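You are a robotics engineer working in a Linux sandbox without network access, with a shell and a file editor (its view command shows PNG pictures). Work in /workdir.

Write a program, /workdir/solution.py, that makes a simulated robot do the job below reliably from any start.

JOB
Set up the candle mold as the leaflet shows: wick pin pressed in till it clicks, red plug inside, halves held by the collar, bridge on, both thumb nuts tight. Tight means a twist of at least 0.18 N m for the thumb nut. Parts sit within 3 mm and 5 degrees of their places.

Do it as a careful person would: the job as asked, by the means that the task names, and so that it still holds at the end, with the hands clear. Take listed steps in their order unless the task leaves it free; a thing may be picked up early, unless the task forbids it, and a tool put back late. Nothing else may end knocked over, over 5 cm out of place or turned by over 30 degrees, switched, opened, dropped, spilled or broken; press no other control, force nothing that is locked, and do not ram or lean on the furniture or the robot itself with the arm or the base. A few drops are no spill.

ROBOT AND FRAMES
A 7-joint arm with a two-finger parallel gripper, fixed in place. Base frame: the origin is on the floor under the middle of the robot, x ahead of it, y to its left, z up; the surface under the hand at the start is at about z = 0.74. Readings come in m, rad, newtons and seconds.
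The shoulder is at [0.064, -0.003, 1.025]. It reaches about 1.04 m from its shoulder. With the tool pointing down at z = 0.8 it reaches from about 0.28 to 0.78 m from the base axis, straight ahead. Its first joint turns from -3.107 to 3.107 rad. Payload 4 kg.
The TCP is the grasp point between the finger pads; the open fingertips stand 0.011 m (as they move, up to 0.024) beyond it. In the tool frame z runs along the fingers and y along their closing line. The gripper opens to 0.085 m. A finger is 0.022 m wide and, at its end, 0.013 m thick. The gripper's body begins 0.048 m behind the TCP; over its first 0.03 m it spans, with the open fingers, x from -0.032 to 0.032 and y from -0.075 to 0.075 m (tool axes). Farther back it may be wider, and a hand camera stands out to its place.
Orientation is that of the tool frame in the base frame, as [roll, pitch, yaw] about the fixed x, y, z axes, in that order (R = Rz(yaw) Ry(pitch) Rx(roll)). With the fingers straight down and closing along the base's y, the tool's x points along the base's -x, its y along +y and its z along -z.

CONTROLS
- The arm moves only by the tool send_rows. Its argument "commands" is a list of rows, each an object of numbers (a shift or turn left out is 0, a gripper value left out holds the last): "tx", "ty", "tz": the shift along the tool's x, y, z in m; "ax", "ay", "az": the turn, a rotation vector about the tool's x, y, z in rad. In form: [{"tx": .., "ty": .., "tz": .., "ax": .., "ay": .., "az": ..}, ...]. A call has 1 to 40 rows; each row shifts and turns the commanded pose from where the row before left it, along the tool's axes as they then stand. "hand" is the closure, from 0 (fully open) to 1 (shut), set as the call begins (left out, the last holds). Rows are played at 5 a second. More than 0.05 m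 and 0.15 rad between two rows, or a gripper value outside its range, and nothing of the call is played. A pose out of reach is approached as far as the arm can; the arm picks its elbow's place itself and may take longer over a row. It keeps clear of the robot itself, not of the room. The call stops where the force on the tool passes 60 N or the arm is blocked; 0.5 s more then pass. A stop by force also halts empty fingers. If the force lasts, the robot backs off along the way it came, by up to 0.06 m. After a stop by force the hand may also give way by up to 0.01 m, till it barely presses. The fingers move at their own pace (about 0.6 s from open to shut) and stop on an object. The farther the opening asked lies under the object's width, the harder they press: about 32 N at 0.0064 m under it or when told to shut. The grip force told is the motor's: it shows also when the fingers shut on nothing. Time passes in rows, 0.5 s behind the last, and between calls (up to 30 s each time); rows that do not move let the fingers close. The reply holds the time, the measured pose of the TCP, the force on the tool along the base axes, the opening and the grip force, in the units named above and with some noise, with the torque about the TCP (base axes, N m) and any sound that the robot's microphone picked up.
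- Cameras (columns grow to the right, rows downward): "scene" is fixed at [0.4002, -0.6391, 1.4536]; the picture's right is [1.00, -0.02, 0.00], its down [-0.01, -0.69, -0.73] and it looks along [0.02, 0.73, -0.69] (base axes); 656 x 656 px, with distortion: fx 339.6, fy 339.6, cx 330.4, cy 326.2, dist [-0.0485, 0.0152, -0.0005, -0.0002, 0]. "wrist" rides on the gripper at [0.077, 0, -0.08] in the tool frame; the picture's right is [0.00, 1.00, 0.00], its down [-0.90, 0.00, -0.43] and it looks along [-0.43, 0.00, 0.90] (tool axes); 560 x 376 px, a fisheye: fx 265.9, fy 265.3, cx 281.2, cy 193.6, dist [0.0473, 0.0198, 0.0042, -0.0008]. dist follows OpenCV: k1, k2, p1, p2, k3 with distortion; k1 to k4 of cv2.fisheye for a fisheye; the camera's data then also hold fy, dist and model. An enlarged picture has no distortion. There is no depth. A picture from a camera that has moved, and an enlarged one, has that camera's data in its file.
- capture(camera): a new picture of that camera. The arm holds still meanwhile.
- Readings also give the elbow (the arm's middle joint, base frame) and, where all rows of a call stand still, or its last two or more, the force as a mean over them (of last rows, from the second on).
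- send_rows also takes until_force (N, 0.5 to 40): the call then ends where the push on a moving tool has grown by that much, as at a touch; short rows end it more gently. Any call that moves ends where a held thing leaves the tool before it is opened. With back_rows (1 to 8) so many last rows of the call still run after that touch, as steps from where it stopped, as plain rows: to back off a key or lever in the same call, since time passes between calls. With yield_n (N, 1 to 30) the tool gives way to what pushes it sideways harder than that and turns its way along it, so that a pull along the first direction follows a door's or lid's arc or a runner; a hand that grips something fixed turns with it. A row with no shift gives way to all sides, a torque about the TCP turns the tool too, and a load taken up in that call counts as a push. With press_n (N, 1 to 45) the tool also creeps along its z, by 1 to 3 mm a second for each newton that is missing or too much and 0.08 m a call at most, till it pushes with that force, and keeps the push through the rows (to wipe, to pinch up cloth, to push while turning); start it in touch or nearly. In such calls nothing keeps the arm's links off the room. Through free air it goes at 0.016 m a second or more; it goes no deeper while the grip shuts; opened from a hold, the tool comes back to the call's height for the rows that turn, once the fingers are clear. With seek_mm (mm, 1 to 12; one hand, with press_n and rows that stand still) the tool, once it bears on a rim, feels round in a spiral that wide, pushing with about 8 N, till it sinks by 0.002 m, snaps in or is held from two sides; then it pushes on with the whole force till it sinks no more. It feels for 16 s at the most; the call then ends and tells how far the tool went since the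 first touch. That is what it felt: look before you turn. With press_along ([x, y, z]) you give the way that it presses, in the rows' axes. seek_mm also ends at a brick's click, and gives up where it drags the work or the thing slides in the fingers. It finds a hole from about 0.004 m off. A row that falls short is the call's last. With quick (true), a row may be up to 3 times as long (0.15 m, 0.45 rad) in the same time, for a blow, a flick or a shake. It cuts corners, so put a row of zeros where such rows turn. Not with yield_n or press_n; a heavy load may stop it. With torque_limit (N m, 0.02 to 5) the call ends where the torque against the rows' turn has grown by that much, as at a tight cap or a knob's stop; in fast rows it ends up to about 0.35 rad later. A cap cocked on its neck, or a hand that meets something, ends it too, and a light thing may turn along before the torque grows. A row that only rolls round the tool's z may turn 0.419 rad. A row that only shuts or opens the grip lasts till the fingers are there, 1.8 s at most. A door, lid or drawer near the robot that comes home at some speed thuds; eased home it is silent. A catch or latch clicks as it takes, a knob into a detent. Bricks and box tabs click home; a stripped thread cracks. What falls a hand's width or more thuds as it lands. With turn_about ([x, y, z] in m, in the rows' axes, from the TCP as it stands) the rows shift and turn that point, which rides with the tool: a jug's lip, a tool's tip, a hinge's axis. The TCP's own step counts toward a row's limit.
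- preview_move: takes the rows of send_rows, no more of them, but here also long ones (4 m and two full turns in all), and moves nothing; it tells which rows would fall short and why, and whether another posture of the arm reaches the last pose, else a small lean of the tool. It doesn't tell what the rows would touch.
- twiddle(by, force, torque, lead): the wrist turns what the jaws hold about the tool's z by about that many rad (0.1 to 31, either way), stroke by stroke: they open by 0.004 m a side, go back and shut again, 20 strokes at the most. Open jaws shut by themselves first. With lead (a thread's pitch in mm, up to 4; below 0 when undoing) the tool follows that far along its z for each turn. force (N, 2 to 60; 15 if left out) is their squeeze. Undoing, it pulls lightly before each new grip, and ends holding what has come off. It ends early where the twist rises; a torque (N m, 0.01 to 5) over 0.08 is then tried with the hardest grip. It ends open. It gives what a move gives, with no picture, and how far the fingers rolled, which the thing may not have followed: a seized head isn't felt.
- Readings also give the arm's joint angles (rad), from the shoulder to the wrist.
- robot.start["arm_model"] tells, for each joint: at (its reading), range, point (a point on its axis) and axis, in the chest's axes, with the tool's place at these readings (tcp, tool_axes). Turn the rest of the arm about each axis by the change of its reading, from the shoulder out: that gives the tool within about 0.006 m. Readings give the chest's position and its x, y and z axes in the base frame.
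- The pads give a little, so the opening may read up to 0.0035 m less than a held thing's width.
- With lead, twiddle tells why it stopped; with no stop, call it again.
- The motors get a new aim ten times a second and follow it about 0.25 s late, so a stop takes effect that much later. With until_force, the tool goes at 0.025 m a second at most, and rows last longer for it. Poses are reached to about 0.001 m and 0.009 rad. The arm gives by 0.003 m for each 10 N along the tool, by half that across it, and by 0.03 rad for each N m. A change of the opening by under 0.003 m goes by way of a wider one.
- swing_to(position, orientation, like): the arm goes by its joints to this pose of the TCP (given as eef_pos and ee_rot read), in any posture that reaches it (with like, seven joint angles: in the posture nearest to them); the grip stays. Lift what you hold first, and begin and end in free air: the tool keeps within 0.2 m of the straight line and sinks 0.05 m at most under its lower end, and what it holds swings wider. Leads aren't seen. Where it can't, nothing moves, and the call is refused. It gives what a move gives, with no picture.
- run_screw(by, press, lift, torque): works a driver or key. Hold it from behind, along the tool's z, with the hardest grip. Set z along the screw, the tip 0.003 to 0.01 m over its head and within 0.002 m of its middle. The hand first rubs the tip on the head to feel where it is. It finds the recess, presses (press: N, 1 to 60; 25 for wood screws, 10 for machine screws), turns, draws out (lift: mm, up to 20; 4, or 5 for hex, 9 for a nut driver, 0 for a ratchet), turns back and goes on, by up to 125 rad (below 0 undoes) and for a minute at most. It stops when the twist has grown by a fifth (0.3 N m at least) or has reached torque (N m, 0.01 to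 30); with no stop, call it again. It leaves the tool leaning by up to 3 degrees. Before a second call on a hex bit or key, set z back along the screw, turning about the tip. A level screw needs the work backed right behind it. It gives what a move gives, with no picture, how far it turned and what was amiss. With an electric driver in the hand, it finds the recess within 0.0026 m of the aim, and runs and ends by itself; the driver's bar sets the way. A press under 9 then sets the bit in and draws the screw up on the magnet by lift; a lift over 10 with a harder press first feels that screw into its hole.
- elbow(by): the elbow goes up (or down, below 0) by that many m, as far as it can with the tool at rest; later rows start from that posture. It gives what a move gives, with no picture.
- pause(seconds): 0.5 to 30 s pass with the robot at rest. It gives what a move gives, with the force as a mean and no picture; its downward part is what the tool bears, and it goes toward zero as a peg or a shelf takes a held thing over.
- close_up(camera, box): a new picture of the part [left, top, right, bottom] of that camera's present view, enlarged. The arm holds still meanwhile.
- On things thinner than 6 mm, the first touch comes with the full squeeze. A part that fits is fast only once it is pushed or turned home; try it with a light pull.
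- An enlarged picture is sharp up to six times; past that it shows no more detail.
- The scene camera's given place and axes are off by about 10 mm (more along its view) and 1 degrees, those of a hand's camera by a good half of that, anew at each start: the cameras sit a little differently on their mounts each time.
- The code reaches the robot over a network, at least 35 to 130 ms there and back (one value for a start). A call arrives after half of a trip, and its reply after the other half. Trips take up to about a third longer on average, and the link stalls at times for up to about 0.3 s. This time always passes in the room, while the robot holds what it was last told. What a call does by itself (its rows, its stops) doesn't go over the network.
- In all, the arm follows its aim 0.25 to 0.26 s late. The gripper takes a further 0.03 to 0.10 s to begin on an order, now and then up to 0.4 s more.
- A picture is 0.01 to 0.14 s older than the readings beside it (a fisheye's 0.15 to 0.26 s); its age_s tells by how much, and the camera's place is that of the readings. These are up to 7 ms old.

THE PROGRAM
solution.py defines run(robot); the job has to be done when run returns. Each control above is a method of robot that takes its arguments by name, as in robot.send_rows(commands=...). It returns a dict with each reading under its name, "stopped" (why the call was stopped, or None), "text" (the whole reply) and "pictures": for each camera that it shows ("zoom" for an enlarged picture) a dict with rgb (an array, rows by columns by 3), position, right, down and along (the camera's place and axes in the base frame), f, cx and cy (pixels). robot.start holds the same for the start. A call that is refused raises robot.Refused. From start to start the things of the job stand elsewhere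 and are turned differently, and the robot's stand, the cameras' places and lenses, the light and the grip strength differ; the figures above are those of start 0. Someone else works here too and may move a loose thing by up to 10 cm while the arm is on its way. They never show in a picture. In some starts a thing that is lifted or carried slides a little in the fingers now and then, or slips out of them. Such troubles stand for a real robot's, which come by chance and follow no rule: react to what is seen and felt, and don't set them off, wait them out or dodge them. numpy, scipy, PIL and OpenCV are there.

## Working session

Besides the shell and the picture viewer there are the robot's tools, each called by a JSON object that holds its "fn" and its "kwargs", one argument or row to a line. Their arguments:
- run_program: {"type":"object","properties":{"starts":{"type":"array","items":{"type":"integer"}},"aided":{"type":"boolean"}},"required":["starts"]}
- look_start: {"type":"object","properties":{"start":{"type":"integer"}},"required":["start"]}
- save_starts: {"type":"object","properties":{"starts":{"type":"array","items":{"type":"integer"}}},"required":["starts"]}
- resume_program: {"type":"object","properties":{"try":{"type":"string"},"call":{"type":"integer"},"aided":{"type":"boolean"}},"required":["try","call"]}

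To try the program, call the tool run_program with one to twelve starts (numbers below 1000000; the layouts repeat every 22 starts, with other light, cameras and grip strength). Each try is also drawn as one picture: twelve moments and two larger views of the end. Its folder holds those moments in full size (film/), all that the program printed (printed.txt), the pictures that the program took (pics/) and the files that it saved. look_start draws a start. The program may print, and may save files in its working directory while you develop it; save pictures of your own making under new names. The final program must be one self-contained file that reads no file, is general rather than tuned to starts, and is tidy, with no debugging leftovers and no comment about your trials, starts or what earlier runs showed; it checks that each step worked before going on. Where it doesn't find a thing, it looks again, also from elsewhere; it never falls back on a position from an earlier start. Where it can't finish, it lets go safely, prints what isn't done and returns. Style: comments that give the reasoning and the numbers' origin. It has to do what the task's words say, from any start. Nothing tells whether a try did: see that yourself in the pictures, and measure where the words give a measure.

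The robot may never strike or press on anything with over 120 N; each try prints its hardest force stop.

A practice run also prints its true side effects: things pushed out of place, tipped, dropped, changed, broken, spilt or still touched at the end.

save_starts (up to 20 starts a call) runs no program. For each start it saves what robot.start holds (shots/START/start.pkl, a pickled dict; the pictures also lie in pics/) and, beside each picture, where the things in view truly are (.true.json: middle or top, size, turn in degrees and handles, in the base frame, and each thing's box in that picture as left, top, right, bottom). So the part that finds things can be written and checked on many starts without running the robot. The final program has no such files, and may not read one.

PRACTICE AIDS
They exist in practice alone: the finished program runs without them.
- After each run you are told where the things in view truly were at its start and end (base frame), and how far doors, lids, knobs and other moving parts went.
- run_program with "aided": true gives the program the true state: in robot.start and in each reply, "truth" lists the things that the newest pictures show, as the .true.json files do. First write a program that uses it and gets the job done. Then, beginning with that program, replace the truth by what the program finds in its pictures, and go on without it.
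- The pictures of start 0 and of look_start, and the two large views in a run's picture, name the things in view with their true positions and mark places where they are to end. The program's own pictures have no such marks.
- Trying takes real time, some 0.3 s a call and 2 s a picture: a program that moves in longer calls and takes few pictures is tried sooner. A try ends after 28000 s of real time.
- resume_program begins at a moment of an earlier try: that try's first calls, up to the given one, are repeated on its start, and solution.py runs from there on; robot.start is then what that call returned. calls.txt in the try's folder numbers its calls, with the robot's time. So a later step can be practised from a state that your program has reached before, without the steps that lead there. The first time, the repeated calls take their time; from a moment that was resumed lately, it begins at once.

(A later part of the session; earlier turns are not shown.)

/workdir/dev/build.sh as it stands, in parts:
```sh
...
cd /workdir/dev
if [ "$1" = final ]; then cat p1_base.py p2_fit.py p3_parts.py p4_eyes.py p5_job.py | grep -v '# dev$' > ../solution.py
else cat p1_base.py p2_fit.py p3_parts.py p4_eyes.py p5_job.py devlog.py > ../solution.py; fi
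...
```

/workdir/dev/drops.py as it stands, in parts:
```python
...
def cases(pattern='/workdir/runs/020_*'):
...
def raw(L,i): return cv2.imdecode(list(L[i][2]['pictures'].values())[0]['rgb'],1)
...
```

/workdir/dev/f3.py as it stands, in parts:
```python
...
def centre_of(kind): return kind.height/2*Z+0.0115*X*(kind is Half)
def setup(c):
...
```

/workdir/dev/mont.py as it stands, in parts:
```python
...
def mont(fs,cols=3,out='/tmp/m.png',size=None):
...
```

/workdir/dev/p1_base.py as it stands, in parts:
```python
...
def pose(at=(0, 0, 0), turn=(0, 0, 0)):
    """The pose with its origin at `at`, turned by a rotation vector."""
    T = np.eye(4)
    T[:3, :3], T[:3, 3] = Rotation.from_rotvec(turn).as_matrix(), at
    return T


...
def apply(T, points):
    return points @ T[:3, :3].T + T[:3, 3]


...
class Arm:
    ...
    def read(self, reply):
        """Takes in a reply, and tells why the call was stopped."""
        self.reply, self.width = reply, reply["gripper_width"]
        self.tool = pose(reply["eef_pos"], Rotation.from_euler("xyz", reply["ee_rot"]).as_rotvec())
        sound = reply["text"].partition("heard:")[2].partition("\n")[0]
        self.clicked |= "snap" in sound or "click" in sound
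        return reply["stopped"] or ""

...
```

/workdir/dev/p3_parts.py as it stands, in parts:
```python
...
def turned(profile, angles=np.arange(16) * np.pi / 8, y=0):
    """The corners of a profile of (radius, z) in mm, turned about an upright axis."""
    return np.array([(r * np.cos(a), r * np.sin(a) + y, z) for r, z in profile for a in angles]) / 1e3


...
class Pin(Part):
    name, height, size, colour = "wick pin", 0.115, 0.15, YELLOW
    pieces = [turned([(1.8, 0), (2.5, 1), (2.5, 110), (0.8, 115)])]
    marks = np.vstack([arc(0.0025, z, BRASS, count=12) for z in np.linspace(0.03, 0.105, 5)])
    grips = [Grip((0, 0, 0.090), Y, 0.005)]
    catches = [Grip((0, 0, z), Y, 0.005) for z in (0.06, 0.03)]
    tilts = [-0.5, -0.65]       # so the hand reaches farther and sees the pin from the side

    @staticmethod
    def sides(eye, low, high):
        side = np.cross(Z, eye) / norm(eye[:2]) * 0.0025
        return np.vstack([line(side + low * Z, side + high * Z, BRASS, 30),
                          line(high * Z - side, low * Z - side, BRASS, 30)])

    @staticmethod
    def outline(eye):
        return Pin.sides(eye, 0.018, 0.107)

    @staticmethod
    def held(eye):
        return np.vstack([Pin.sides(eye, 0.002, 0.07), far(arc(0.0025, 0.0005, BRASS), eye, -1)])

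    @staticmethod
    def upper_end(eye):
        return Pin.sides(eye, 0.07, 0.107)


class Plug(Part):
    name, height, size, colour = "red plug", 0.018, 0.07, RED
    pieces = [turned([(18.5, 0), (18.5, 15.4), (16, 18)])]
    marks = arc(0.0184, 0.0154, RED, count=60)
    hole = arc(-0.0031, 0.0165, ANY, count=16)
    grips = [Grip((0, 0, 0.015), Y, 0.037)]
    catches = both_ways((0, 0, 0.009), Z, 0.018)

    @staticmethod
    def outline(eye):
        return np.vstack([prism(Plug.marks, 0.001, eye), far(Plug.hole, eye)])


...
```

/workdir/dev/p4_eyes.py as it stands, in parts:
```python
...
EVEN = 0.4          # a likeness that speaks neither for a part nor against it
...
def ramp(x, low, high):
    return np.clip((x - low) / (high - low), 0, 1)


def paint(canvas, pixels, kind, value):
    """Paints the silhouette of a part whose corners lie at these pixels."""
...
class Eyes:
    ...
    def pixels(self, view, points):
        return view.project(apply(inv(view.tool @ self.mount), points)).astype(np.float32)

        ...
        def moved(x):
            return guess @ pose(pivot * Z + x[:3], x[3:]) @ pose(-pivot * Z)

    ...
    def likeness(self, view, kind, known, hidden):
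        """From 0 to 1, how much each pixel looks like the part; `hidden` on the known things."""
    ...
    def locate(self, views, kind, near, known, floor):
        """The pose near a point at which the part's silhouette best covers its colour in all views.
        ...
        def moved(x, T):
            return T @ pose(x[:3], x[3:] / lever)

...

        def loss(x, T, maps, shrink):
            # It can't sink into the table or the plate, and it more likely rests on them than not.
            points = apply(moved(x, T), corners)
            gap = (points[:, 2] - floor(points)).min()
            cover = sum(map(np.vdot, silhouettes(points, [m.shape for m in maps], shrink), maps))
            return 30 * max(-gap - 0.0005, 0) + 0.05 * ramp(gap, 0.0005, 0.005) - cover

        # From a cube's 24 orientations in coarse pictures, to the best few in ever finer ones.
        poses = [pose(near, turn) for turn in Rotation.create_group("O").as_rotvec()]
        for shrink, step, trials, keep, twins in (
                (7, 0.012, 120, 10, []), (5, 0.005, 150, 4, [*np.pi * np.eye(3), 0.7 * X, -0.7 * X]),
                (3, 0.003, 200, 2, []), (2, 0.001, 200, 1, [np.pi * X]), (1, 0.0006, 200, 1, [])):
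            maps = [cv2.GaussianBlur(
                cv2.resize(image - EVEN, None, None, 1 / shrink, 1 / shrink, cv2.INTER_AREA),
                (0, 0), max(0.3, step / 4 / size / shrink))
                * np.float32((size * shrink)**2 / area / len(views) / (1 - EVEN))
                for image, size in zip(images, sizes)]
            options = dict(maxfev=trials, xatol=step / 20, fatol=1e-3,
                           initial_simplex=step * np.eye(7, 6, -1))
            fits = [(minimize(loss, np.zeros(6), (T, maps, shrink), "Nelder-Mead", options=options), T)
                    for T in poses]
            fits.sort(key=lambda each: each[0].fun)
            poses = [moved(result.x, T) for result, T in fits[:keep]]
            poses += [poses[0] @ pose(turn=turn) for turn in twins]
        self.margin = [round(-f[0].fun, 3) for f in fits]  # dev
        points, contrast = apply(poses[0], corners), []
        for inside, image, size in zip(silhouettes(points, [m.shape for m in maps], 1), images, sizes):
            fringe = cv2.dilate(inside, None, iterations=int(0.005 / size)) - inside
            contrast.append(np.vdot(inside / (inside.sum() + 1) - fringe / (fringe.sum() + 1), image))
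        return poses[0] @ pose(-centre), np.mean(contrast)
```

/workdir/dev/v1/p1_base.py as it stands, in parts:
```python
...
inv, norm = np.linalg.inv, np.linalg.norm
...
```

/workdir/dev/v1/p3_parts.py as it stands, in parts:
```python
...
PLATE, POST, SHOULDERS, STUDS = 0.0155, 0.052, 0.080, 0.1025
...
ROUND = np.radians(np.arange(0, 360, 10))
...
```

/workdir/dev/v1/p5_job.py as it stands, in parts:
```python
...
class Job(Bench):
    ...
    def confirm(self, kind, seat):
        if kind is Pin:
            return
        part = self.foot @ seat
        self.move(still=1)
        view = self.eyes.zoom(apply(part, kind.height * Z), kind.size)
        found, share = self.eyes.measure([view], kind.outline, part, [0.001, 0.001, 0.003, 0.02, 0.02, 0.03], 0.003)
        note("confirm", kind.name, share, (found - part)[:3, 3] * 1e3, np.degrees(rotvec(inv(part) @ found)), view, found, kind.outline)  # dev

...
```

View /tmp/m.png

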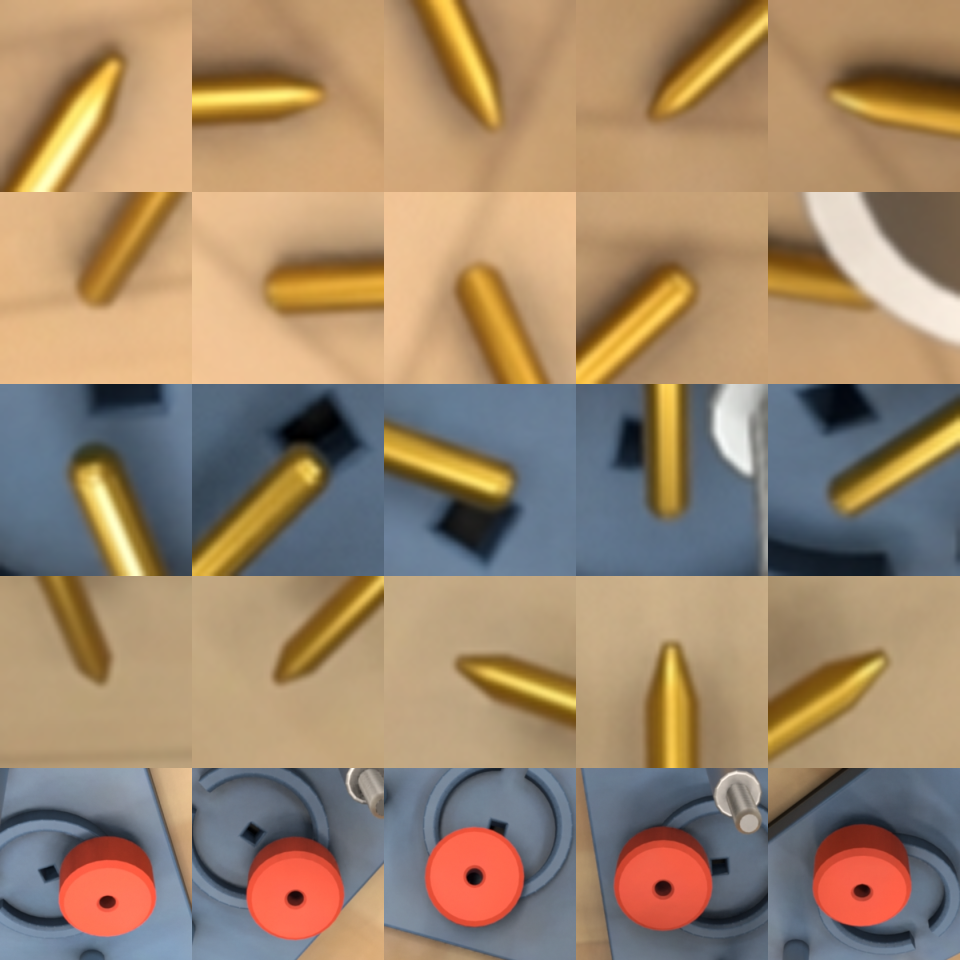

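```bash
cd /workdir/dev && cat > /tmp/v.py <<'E'
import sys; sys.path.insert(0,'/workdir/dev')
from f3 import *
C=cases(); ims=[]
e,views,kind,middle,tr,foot,known=setup(C[21])
images=[e.likeness(v,kind,known,0.35) for v in views]
def setp(x):
    Plug.pieces=[turned([(x[3]-x[5],0),(x[3],x[5]),(x[3],x[6]-x[4]),(x[3]-x[4],x[6])],ROUND)]; Plug.corners=Plug.pieces[0]
    return pose(np.array(tr['centre'])-0.009*Z+x[:3]/1e3)
def loss(x):
    T=setp(x)
    return -sum(np.vdot(paint(np.zeros(im.shape,np.float32),e.pixels(v,apply(T,Plug.corners)),Plug,1),im-0.5) for v,im in zip(views,images))
x0=np.array([0,0,0,18.5,2,1,18.])
r=minimize(loss,x0,method='Nelder-Mead',options=dict(maxfev=1500,initial_simplex=x0+np.eye(8,7,-1)));print(r.x,tr)
T=setp(r.x)
for v in views[:4]:
    im=v.raw.copy(); m=paint(np.zeros(im.shape[:2],np.uint8),e.pixels(v,apply(T,kind.corners)),kind,1)
    im[cv2.dilate(m,np.ones((3,3),np.uint8))>m]=(0,255,0)
    p=e.pixels(v,np.array(tr['centre'])); ims.append(cv2.resize(cv2.getRectSubPix(im,(230,230),(float(p[0]),float(p[1]))),None,fx=2,fy=2))
mont(ims,2)
E
python3 /tmp/v.py
```

```text
[ 0.187  0.15   0.276 18.226  2.008  1.326 18.103] {'name': 'mold plug', 'centre': [0.667, 0.173, 0.772], 'size': [0.037, 0.037, 0.018], 'yaw': 129.0, 'tilt': 0, 'foot_top_z': [0.763, 0.781]}
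```

View /tmp/m.png

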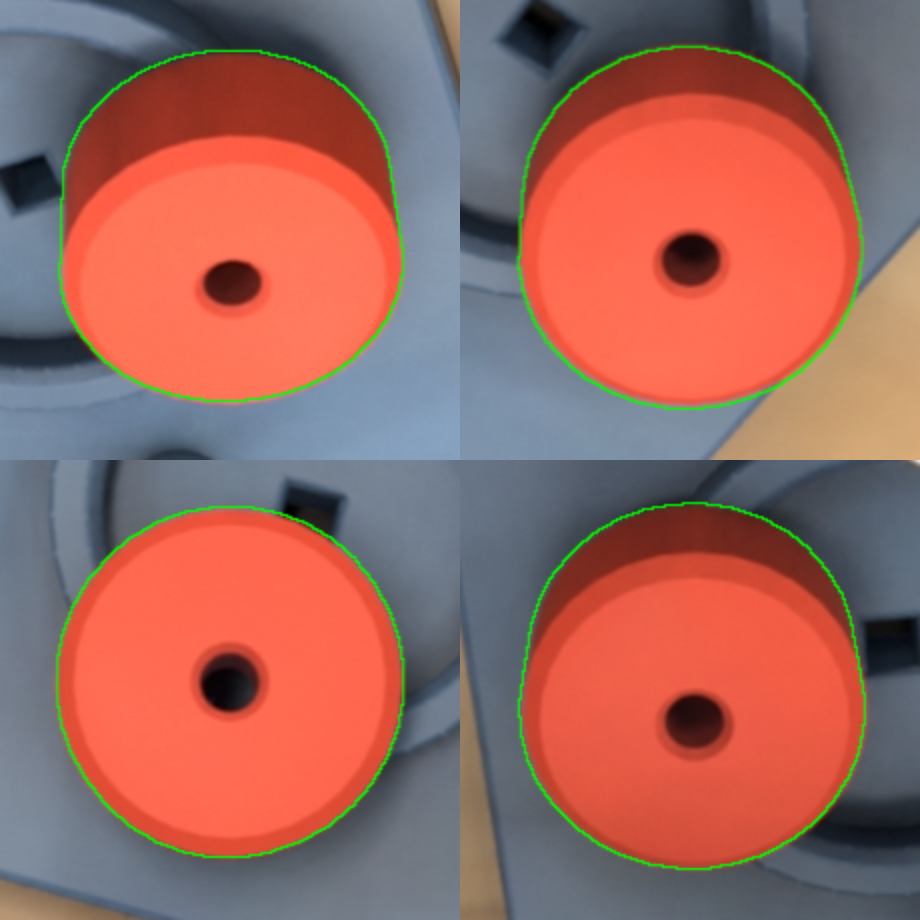

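```bash
cd /workdir/dev && python3 - <<'E'
s=open('p3_parts.py').read()
s=s.replace("turned([(1.8, 0), (2.5, 1), (2.5, 110), (0.8, 115)])","turned([(1.8, 0), (2.5, 1), (2.5, 107), (0.8, 115)])")
s=s.replace("turned([(18.5, 0), (18.5, 15.4), (16, 18)])","turned([(17, 0), (18.5, 1.5), (18.5, 16), (16.5, 18)])")
open('p3_parts.py','w').write(s)
s=open('p4_eyes.py').read()
s=s.replace("def loss(x, T, maps, shrink):","def loss(x, T, maps, shrink, step):")
s=s.replace("0.05 * ramp(gap, 0.0005, 0.005)","4 * step * ramp(gap, 0.0005, 0.005)")
s=s.replace('''            fits = [(minimize(loss, np.zeros(6), (T, maps, shrink), "Nelder-Mead", options=options), T)
                    for T in poses]
''','''            fits = [(minimize(loss, np.zeros(6), (T, maps, shrink, step), "Nelder-Mead",
                              options=options), T) for T in poses]
''')
s=s.replace('''        return poses[0] @ pose(-centre), np.mean(contrast)
''','''        if kind is Pin:
            poses.sort(key=lambda T: self.thickness(views, images, T))
        return poses[0] @ pose(-centre), np.mean(contrast)
''')
s=s.replace('''        if kind is Pin:
            poses.sort(key=lambda T: self.thickness(views, images, T))
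''','''        if kind is Pin:
            ends = [poses[0], poses[0] @ pose(turn=np.pi * X)]
            self.margin = [self.thickness(views, images, T) for T in ends]  # dev
            poses = sorted(ends, key=lambda T: self.thickness(views, images, T))
''')
s+='''
    def thickness(self, views, images, middle):
        """How much colour lies 2 to 5 mm from one end of the pin; the point has a third less."""
        across = np.cross(Z, middle[:3, 2])
        probes = np.array([[apply(middle, z * Z) + side * across / norm(across)
                            for side in np.linspace(-0.005, 0.005, 30)]
                           for z in Pin.height / 2 - np.linspace(0.002, 0.005, 7)])
        return np.median([cv2.remap(image, self.pixels(view, probes), None, cv2.INTER_LINEAR).mean()
                          for view, image in zip(views, images)])
'''
open('p4_eyes.py','w').write(s)
E
python3 f3.py | sed 's/np.float..//g'
```

```text
0 bridge q 0.67 [(0.733), (0.732)] err [-0.4  0.8 -0.3] tilt 171/10 [ 0.01  0.16 -0.99] up [ 0.16  0.02 -0.99] 2.1s
1 thumb nut q 0.90 [(0.689), (0.577)] err [-0.1  0.4  0.7] tilt 91/90 [ 0.99 -0.16 -0.01] up [ 0.36  0.93 -0.01] 2.8s
2 mold half q 0.84 [(1.295), (1.107)] err [-0.5  0.4  2.1] tilt 91/90 [-0.8   0.6  -0.01] up [-1.    0.09 -0.01] 4.2s
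6 mold half q 0.84 [(1.21), (0.989)] err [0.4 1.  2.2] tilt 90/90 [-0.6  0.8  0. ] up [ 1.   -0.02  0.  ] 4.3s
7 bridge q 0.74 [(0.653), (0.652)] err [-0.4  0.6  0.5] tilt 90/90 [0.34 0.94 0.01] up [0.01 1.   0.01] 2.1s
8 thumb nut q 0.84 [(0.935), (0.838)] err [ 0.3 -0.4  1.1] tilt 178/180 [ 0.04  0.   -1.  ] up [ 0.04 -0.02 -1.  ] 2.7s
9 thumb nut q 0.91 [(0.809), (0.714)] err [-0.4  0.6  0.2] tilt 91/90 [ 0.13 -0.99 -0.01] up [ 0.61 -0.8  -0.01] 2.7s
10 wick pin q 0.71 [(0.2806602), (0.41040027)] err [ 0.3  1.4 -1.6] tilt 98/99 [-0.21  0.97 -0.15] up [-0.52 -0.84 -0.15] 2.5s
11 mold half q 0.71 [(0.599), (0.495)] err [-0.9 -0.3 -0. ] tilt 44/44 [ 0.15 -0.68  0.72] up [0.69 0.1  0.72] 4.1s
13 collar q 0.89 [(0.644), (0.644)] err [-0.1  0.2  0.1] tilt 179/180 [ 0.02  0.01 -1.  ] up [ 0.02 -0.01 -1.  ] 4.3s
14 bridge q 0.67 [(0.851), (0.849)] err [ 0.2  0.5 -0.6] tilt 10/10 [-0.02 -0.17  0.98] up [-0.17 -0.01  0.98] 2.0s
15 thumb nut q 0.92 [(0.932), (0.896)] err [ 0.5 -0.3 -0.2] tilt 43/45 [-0.49  0.48  0.73] up [0.03 0.69 0.73] 3.1s
17 collar q 0.60 [(0.467), (0.467)] err [-0.2 -0.2 -0.6] tilt 41/42 [ 0.21 -0.62  0.76] up [0.42 0.5  0.76] 4.4s
18 thumb nut q 0.84 [(1.014), (0.901)] err [-0.3  0.5  0.9] tilt 178/180 [ 0.04 -0.02 -1.  ] up [-0.01 -0.04 -1.  ] 2.5s
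19 thumb nut q 0.89 [(1.026), (0.987)] err [-0.5  0.5  0.2] tilt 43/45 [ 0.6  -0.32  0.73] up [ 0.03 -0.68  0.73] 2.2s
20 wick pin q 0.82 [(0.4084414), (0.39137846)] err [0.7 0.8 0. ] tilt 90/90 [ 0.65  0.76 -0.  ] up [-0.79 -0.61 -0.  ] 2.7s
21 red plug q 0.95 [(1.211), (1.21)] err [ 0.2  0.1 -0.3] tilt 179/0 [ 0.02 -0.01 -1.  ] up [-0.    0.02 -1.  ] 2.5s
22 mold half q 0.87 [(1.274), (1.072)] err [-0.1 -0.7  1.5] tilt 90/90 [-0.99  0.12  0.01] up [-0.93 -0.37  0.01] 3.7s
24 thumb nut q 0.90 [(0.856), (0.749)] err [-0.1 -0.3  0.8] tilt 90/90 [-0.42  0.91 -0.  ] up [ 0.07  1.   -0.  ] 2.8s
25 thumb nut q 0.84 [(0.868), (0.773)] err [-0.1  0.3  0.2] tilt 178/180 [ 0.03  0.   -1.  ] up [ 0.   -0.03 -1.  ] 2.7s
27 bridge q 0.71 [(1.161), (1.161)] err [-0.1  0.7 -0.7] tilt 41/40 [ 0.59 -0.29  0.75] up [-0.01  0.66  0.75] 2.0s
```

View /tmp/m.png

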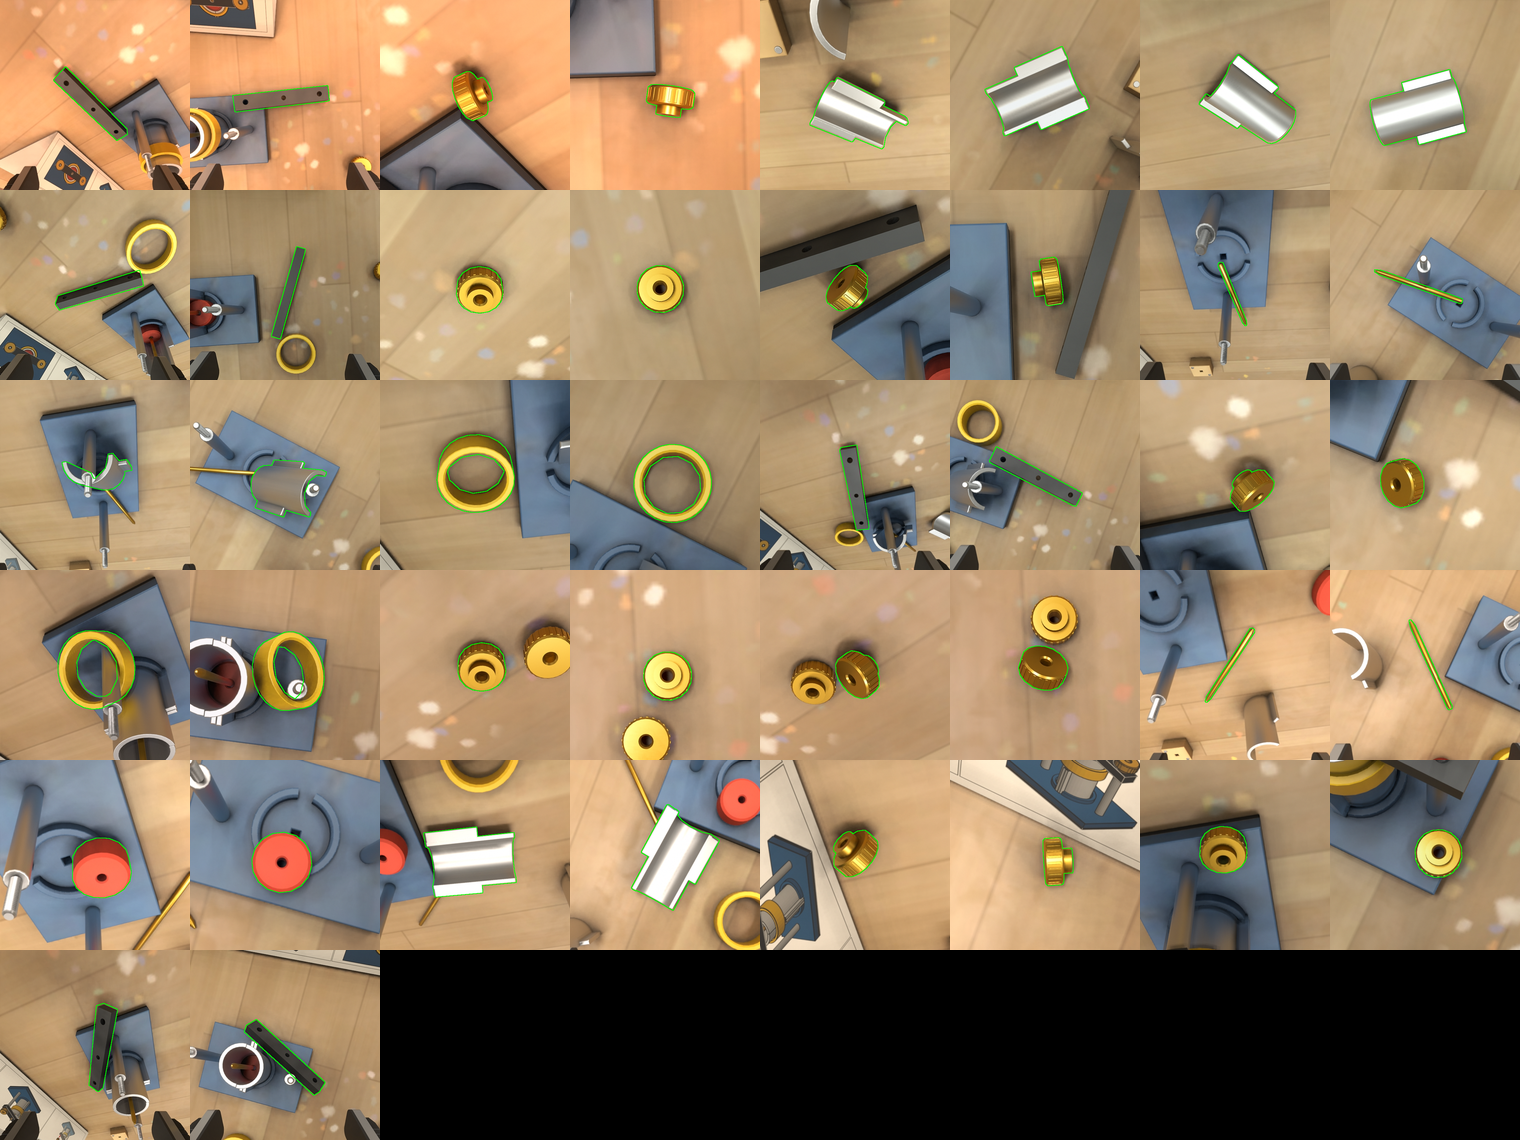

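```bash
cd /workdir/dev && cat > /tmp/v.py <<'E'
import sys; sys.path.insert(0,'/workdir/dev')
from f3 import *
C=cases(); ims=[]
for k in (20,10):
    e,views,kind,middle,tr,foot,known=setup(C[k]); ifoot=inv(foot)
    floor=lambda at:0.74+PLATE*(abs(apply(ifoot,at)[:,:2])<(0.05,0.075)).all(1)
    T,s=e.locate(views,kind,middle,known,floor); print(T[:3,2],e.margin)
    across=np.cross(Z,T[:3,2]); across/=norm(across)
    for zs in (np.linspace(-3,14,35),115-np.linspace(-3,14,35)):
        probes=np.array([[apply(T,z/1e3*Z)+s*across for s in np.linspace(-.006,.006,25)] for z in zs])
        row=[]
        for v in views:
            rgb=cv2.remap(v.rgb,e.pixels(v,probes),None,cv2.INTER_LINEAR)
            L=cv2.remap(e.likeness(v,Pin,known,.35),e.pixels(v,probes),None,cv2.INTER_LINEAR)
            t=np.log(rgb+10); c=t[...,1]-t[...,2]; c=c-np.median(c[:,[0,-1]]); c=np.clip(c/np.percentile(c,90),0,1)
            row+=[rgb.astype(np.uint8),np.dstack([L*255]*3).astype(np.uint8),np.dstack([c*255]*3).astype(np.uint8)]
        ims.append(cv2.resize(np.hstack(row),None,fx=4,fy=4,interpolation=cv2.INTER_NEAREST))
mont(ims,1)
E
python3 /tmp/v.py
```

```text
[-0.65  -0.76   0.003] [np.float32(0.34087998), np.float32(0.41537008)]
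[-0.214  0.965 -0.153] [np.float32(0.33695105), np.float32(0.40782297)]
```

View /tmp/m.png

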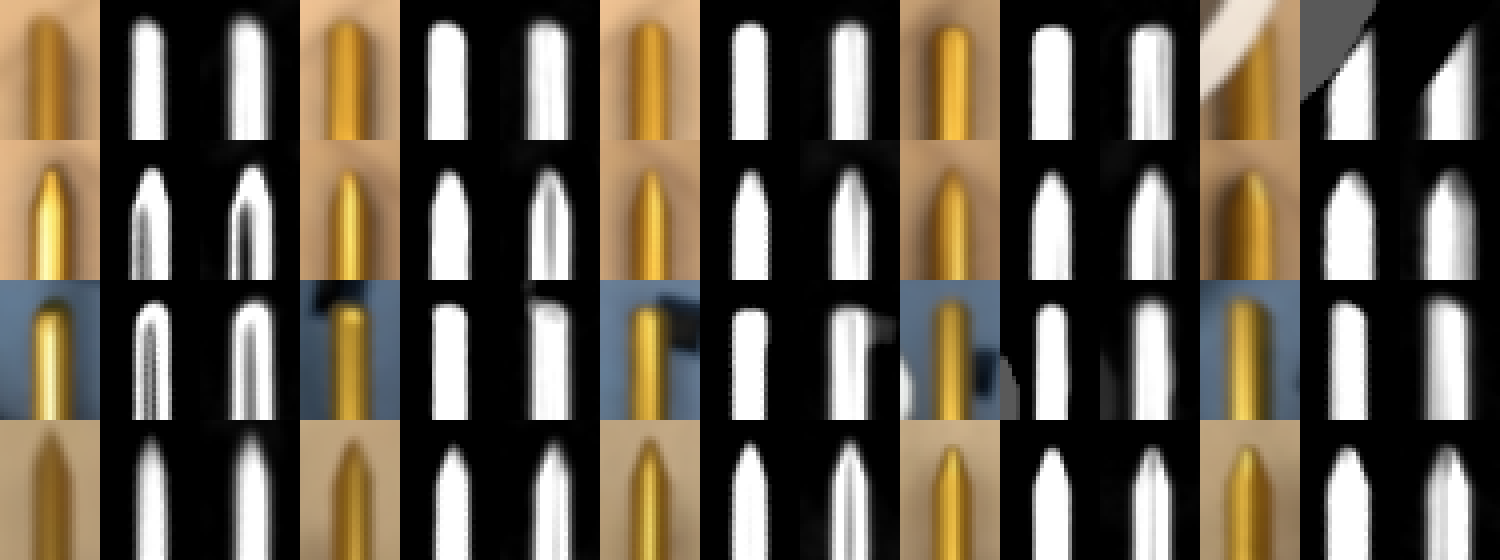

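```bash
cd /workdir/dev && python3 - <<'E'
s=open('p3_parts.py').read()
s=s.replace("(2.5, 107), (0.8, 115)","(2.5, 110), (0.8, 115)")
open('p3_parts.py','w').write(s)
s=open('p4_eyes.py').read()
s=s[:s.index("    def thickness(")]
s=s.replace("self.thickness(views, images, T) for T in ends]","self.taper(views, images, T) for T in ends]")
s=s.replace("poses = sorted(ends, key=lambda T: self.thickness(views, images, T))","poses = sorted(ends, key=lambda T: -self.taper(views, images, T))")
s+='''    def taper(self, views, images, middle):
        """Over how long a stretch the pin thins out at the end that its middle's z points to."""
        across = np.cross(Z, middle[:3, 2])
        probes = np.array([apply(middle, (Pin.height / 2 + z) * Z)
                           + np.linspace(-0.006, 0.006, 49)[:, None] * across / norm(across)
                           for z in np.linspace(-0.011, 0.004, 31)])
        tapers = []
        for view, image in zip(views, images):
            widths = (cv2.remap(image, self.pixels(view, probes), None, cv2.INTER_LINEAR) > EVEN).sum(1)
            widths = np.minimum(widths / (widths[:6].mean() + 1), 1)
            tapers.append(((widths > 0.1) & (widths < 0.75)).sum())
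        return np.median(tapers)
'''
open('p4_eyes.py','w').write(s)
E
python3 f3.py 10 20 10 20 10 20 10 20| sed 's/np.float..//g'
```

```text
10 wick pin q 0.71 [(6.0), (1.0)] err [ 0.2  1.3 -1.5] tilt 99/99 [-0.22  0.97 -0.15] up [ 0.11  0.98 -0.15] 2.3s
20 wick pin q 0.08 [(0.0), (0.0)] err [-16.7  68.4  54.5] tilt 4/90 [-0.06  0.04  1.  ] up [-0.07  0.01  1.  ] 2.7s
10 wick pin q 0.71 [(6.0), (2.0)] err [ 0.4  1.1 -1.2] tilt 99/99 [-0.21  0.96 -0.16] up [-0.98  0.07 -0.16] 2.7s
20 wick pin q 0.82 [(6.0), (2.0)] err [ 0.6  0.7 -0.1] tilt 90/90 [-0.65 -0.76 -0.  ] up [-0.3  -0.95 -0.  ] 2.6s
10 wick pin q 0.70 [(6.0), (2.0)] err [ 0.3  1.1 -1.2] tilt 99/99 [-0.21  0.97 -0.15] up [ 0.42  0.9  -0.15] 3.0s
20 wick pin q 0.82 [(6.0), (2.0)] err [0.6 0.8 0. ] tilt 90/90 [-0.65 -0.76  0.  ] up [-0.99 -0.12  0.  ] 2.7s
10 wick pin q 0.70 [(6.0), (1.0)] err [ 0.3  1.2 -1.6] tilt 99/99 [-0.22  0.96 -0.16] up [ 0.5   0.85 -0.16] 2.9s
20 wick pin q 0.15 [(0.0), (0.0)] err [ 7.2 32.4 47.8] tilt 30/90 [-0.48 -0.13  0.87] up [0.08 0.49 0.87] 3.0s
```

```bash
cd /workdir/dev && python3 - <<'E'
s=open('p4_eyes.py').read()
a=s.index("        # From a cube's 24"); b=s.index("        self.margin = [round")
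s=s[:a]+'''        # From 120 orientations in coarse pictures to the best few in ever finer ones; poses that
        # look much alike are tried against each other. Blur would drown a thin part in its
        # background, so that counts for less in the coarse pictures.
        turns = Rotation.create_group("I").as_rotvec()
        poses = [pose(near, turn) @ pose(turn=0.35 * side * X) for turn in turns for side in (0, 1)]
        for shrink, step, trials, keep, twins in (
                (9, 0.016, 30, 16, []), (7, 0.012, 120, 8, []),
                (5, 0.005, 150, 4, [*np.pi * np.eye(3), 0.7 * X, -0.7 * X]),
                (3, 0.003, 200, 2, []), (2, 0.001, 200, 1, [np.pi * X]), (1, 0.0006, 200, 1, [])):
            maps = []
            for image, size in zip(images, sizes):
                gain = np.maximum(image - EVEN, (image - EVEN) * min(0.003 / step, 1))
                gain = cv2.resize(gain, None, None, 1 / shrink, 1 / shrink, cv2.INTER_AREA)
                gain = cv2.GaussianBlur(gain, (0, 0), max(0.3, step / 4 / size / shrink))
                maps.append(gain * np.float32((size * shrink)**2 / area / len(views) / (1 - EVEN)))
            options = dict(maxfev=trials, xatol=step / 20, fatol=1e-3,
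                           initial_simplex=step * np.eye(7, 6, -1))
            fits = [(minimize(loss, np.zeros(6), (T, maps, shrink, step), "Nelder-Mead",
                              options=options), T) for T in poses]
            fits.sort(key=lambda each: each[0].fun)
            poses = [moved(result.x, T) for result, T in fits[:keep]]
            poses += [poses[0] @ pose(turn=turn) for turn in twins]
'''+s[b:]
open('p4_eyes.py','w').write(s)
E
cat > f4.py <<'E'
from f3 import *
C=cases(); rng=np.random.default_rng(int(sys.argv[1]))
for k in [k for k in range(len(C)) if k not in(4,5,12,16,23,26,28,3)]:
    e,views,kind,middle,tr,foot,known=setup(C[k]); ifoot=inv(foot); out=[]; t0=time.time()
    floor=lambda at:0.74+PLATE*(abs(apply(ifoot,at)[:,:2])<(0.05,0.075)).all(1)
    for i in range(6 if kind is Pin else 2):
        T,s=e.locate(views,kind,tr['centre']+rng.normal(0,0.01,3),known,floor)
        t=np.degrees(np.arccos(T[2,2])); dt=abs(t-tr['tilt'])
        if kind.flips or kind is Plug: dt=min(dt,abs(180-t-tr['tilt']))
        out.append('q%.2f e%.1f t%.0f'%(s,norm(apply(T,centre_of(kind))-tr['centre'])*1e3,dt))
    print(k,kind.name,out,'%.1f'%((time.time()-t0)/len(out)),flush=True)
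E
export OMP_NUM_THREADS=1; python3 f4.py 1 > /tmp/a1 & python3 f4.py 2 > /tmp/a2; wait; paste /tmp/a1 /tmp/a2
```

```text
0 bridge ['q0.67 e0.7 t0', 'q0.68 e0.5 t0'] 2.7	0 bridge ['q0.67 e0.8 t1', 'q0.68 e0.6 t0'] 2.5
1 thumb nut ['q0.90 e0.8 t0', 'q0.90 e0.8 t0'] 3.6	1 thumb nut ['q0.90 e0.8 t0', 'q0.90 e0.8 t0'] 3.3
2 mold half ['q0.84 e2.3 t1', 'q0.84 e2.3 t1'] 4.6	2 mold half ['q0.84 e2.2 t1', 'q0.84 e2.3 t1'] 4.8
6 mold half ['q0.85 e2.1 t1', 'q0.85 e2.2 t1'] 4.7	6 mold half ['q0.85 e2.1 t1', 'q0.85 e2.4 t0'] 4.7
7 bridge ['q0.74 e0.9 t0', 'q0.74 e0.6 t2'] 3.0	7 bridge ['q0.74 e0.6 t1', 'q0.74 e0.6 t0'] 3.0
8 thumb nut ['q0.84 e1.1 t3', 'q0.84 e1.2 t2'] 2.9	8 thumb nut ['q0.84 e1.2 t2', 'q0.84 e1.2 t2'] 2.9
9 thumb nut ['q0.90 e0.8 t1', 'q0.78 e2.2 t36'] 3.3	9 thumb nut ['q0.78 e2.1 t36', 'q0.78 e2.0 t37'] 3.7
10 wick pin ['q0.70 e1.4 t0', 'q0.71 e1.2 t0', 'q0.70 e1.8 t0', 'q0.70 e1.4 t0', 'q0.70 e1.5 t1', 'q0.70 e1.3 t0'] 3.4	10 wick pin ['q0.70 e2.0 t0', 'q0.70 e2.1 t1', 'q0.70 e2.0 t0', 'q0.70 e1.5 t0', 'q0.70 e1.9 t0', 'q0.70 e1.5 t2'] 3.5
11 mold half ['q0.71 e0.9 t0', 'q0.71 e0.9 t0'] 3.6	11 mold half ['q0.71 e0.9 t0', 'q0.71 e0.8 t0'] 3.7
13 collar ['q0.89 e0.4 t1', 'q0.89 e0.3 t1'] 5.2	13 collar ['q0.89 e0.3 t1', 'q0.89 e0.3 t1'] 5.0
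14 bridge ['q0.68 e0.7 t1', 'q0.67 e0.6 t0'] 2.7	14 bridge ['q0.68 e0.4 t1', 'q0.68 e0.5 t0'] 2.7
15 thumb nut ['q0.92 e0.6 t2', 'q0.92 e0.6 t2'] 3.2	15 thumb nut ['q0.92 e0.7 t2', 'q0.92 e0.7 t2'] 2.8
17 collar ['q0.60 e0.6 t2', 'q0.60 e0.6 t1'] 4.1	17 collar ['q0.60 e0.7 t2', 'q0.60 e0.5 t2'] 4.2
18 thumb nut ['q0.85 e1.0 t1', 'q0.84 e1.0 t1'] 3.4	18 thumb nut ['q0.85 e1.0 t2', 'q0.85 e1.1 t2'] 3.5
19 thumb nut ['q0.89 e0.8 t2', 'q0.88 e0.8 t2'] 3.6	19 thumb nut ['q0.89 e0.8 t2', 'q0.89 e0.7 t2'] 3.4
20 wick pin ['q0.82 e0.1 t0', 'q0.82 e0.0 t1', 'q0.82 e0.1 t0', 'q0.82 e0.2 t0', 'q0.82 e0.3 t0', 'q0.82 e0.6 t0'] 2.6	20 wick pin ['q0.83 e0.3 t0', 'q0.82 e0.7 t0', 'q0.82 e0.1 t0', 'q0.82 e0.6 t0', 'q0.82 e0.5 t0', 'q0.82 e0.1 t0'] 3.2
21 red plug ['q0.95 e0.3 t2', 'q0.95 e0.3 t1'] 2.3	21 red plug ['q0.95 e0.4 t2', 'q0.95 e0.3 t1'] 2.5
22 mold half ['q0.87 e1.5 t0', 'q0.87 e1.6 t0'] 3.5	22 mold half ['q0.87 e1.6 t1', 'q0.87 e1.4 t0'] 3.7
24 thumb nut ['q0.90 e0.8 t0', 'q0.90 e0.8 t0'] 3.0	24 thumb nut ['q0.90 e0.8 t0', 'q0.90 e0.7 t0'] 2.7
25 thumb nut ['q0.84 e0.4 t1', 'q0.84 e0.4 t1'] 3.6	25 thumb nut ['q0.84 e0.4 t1', 'q0.84 e0.4 t1'] 2.8
27 bridge ['q0.71 e1.0 t2', 'q0.71 e0.9 t1'] 2.1	27 bridge ['q0.71 e0.9 t1', 'q0.71 e0.8 t2'] 2.5
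```

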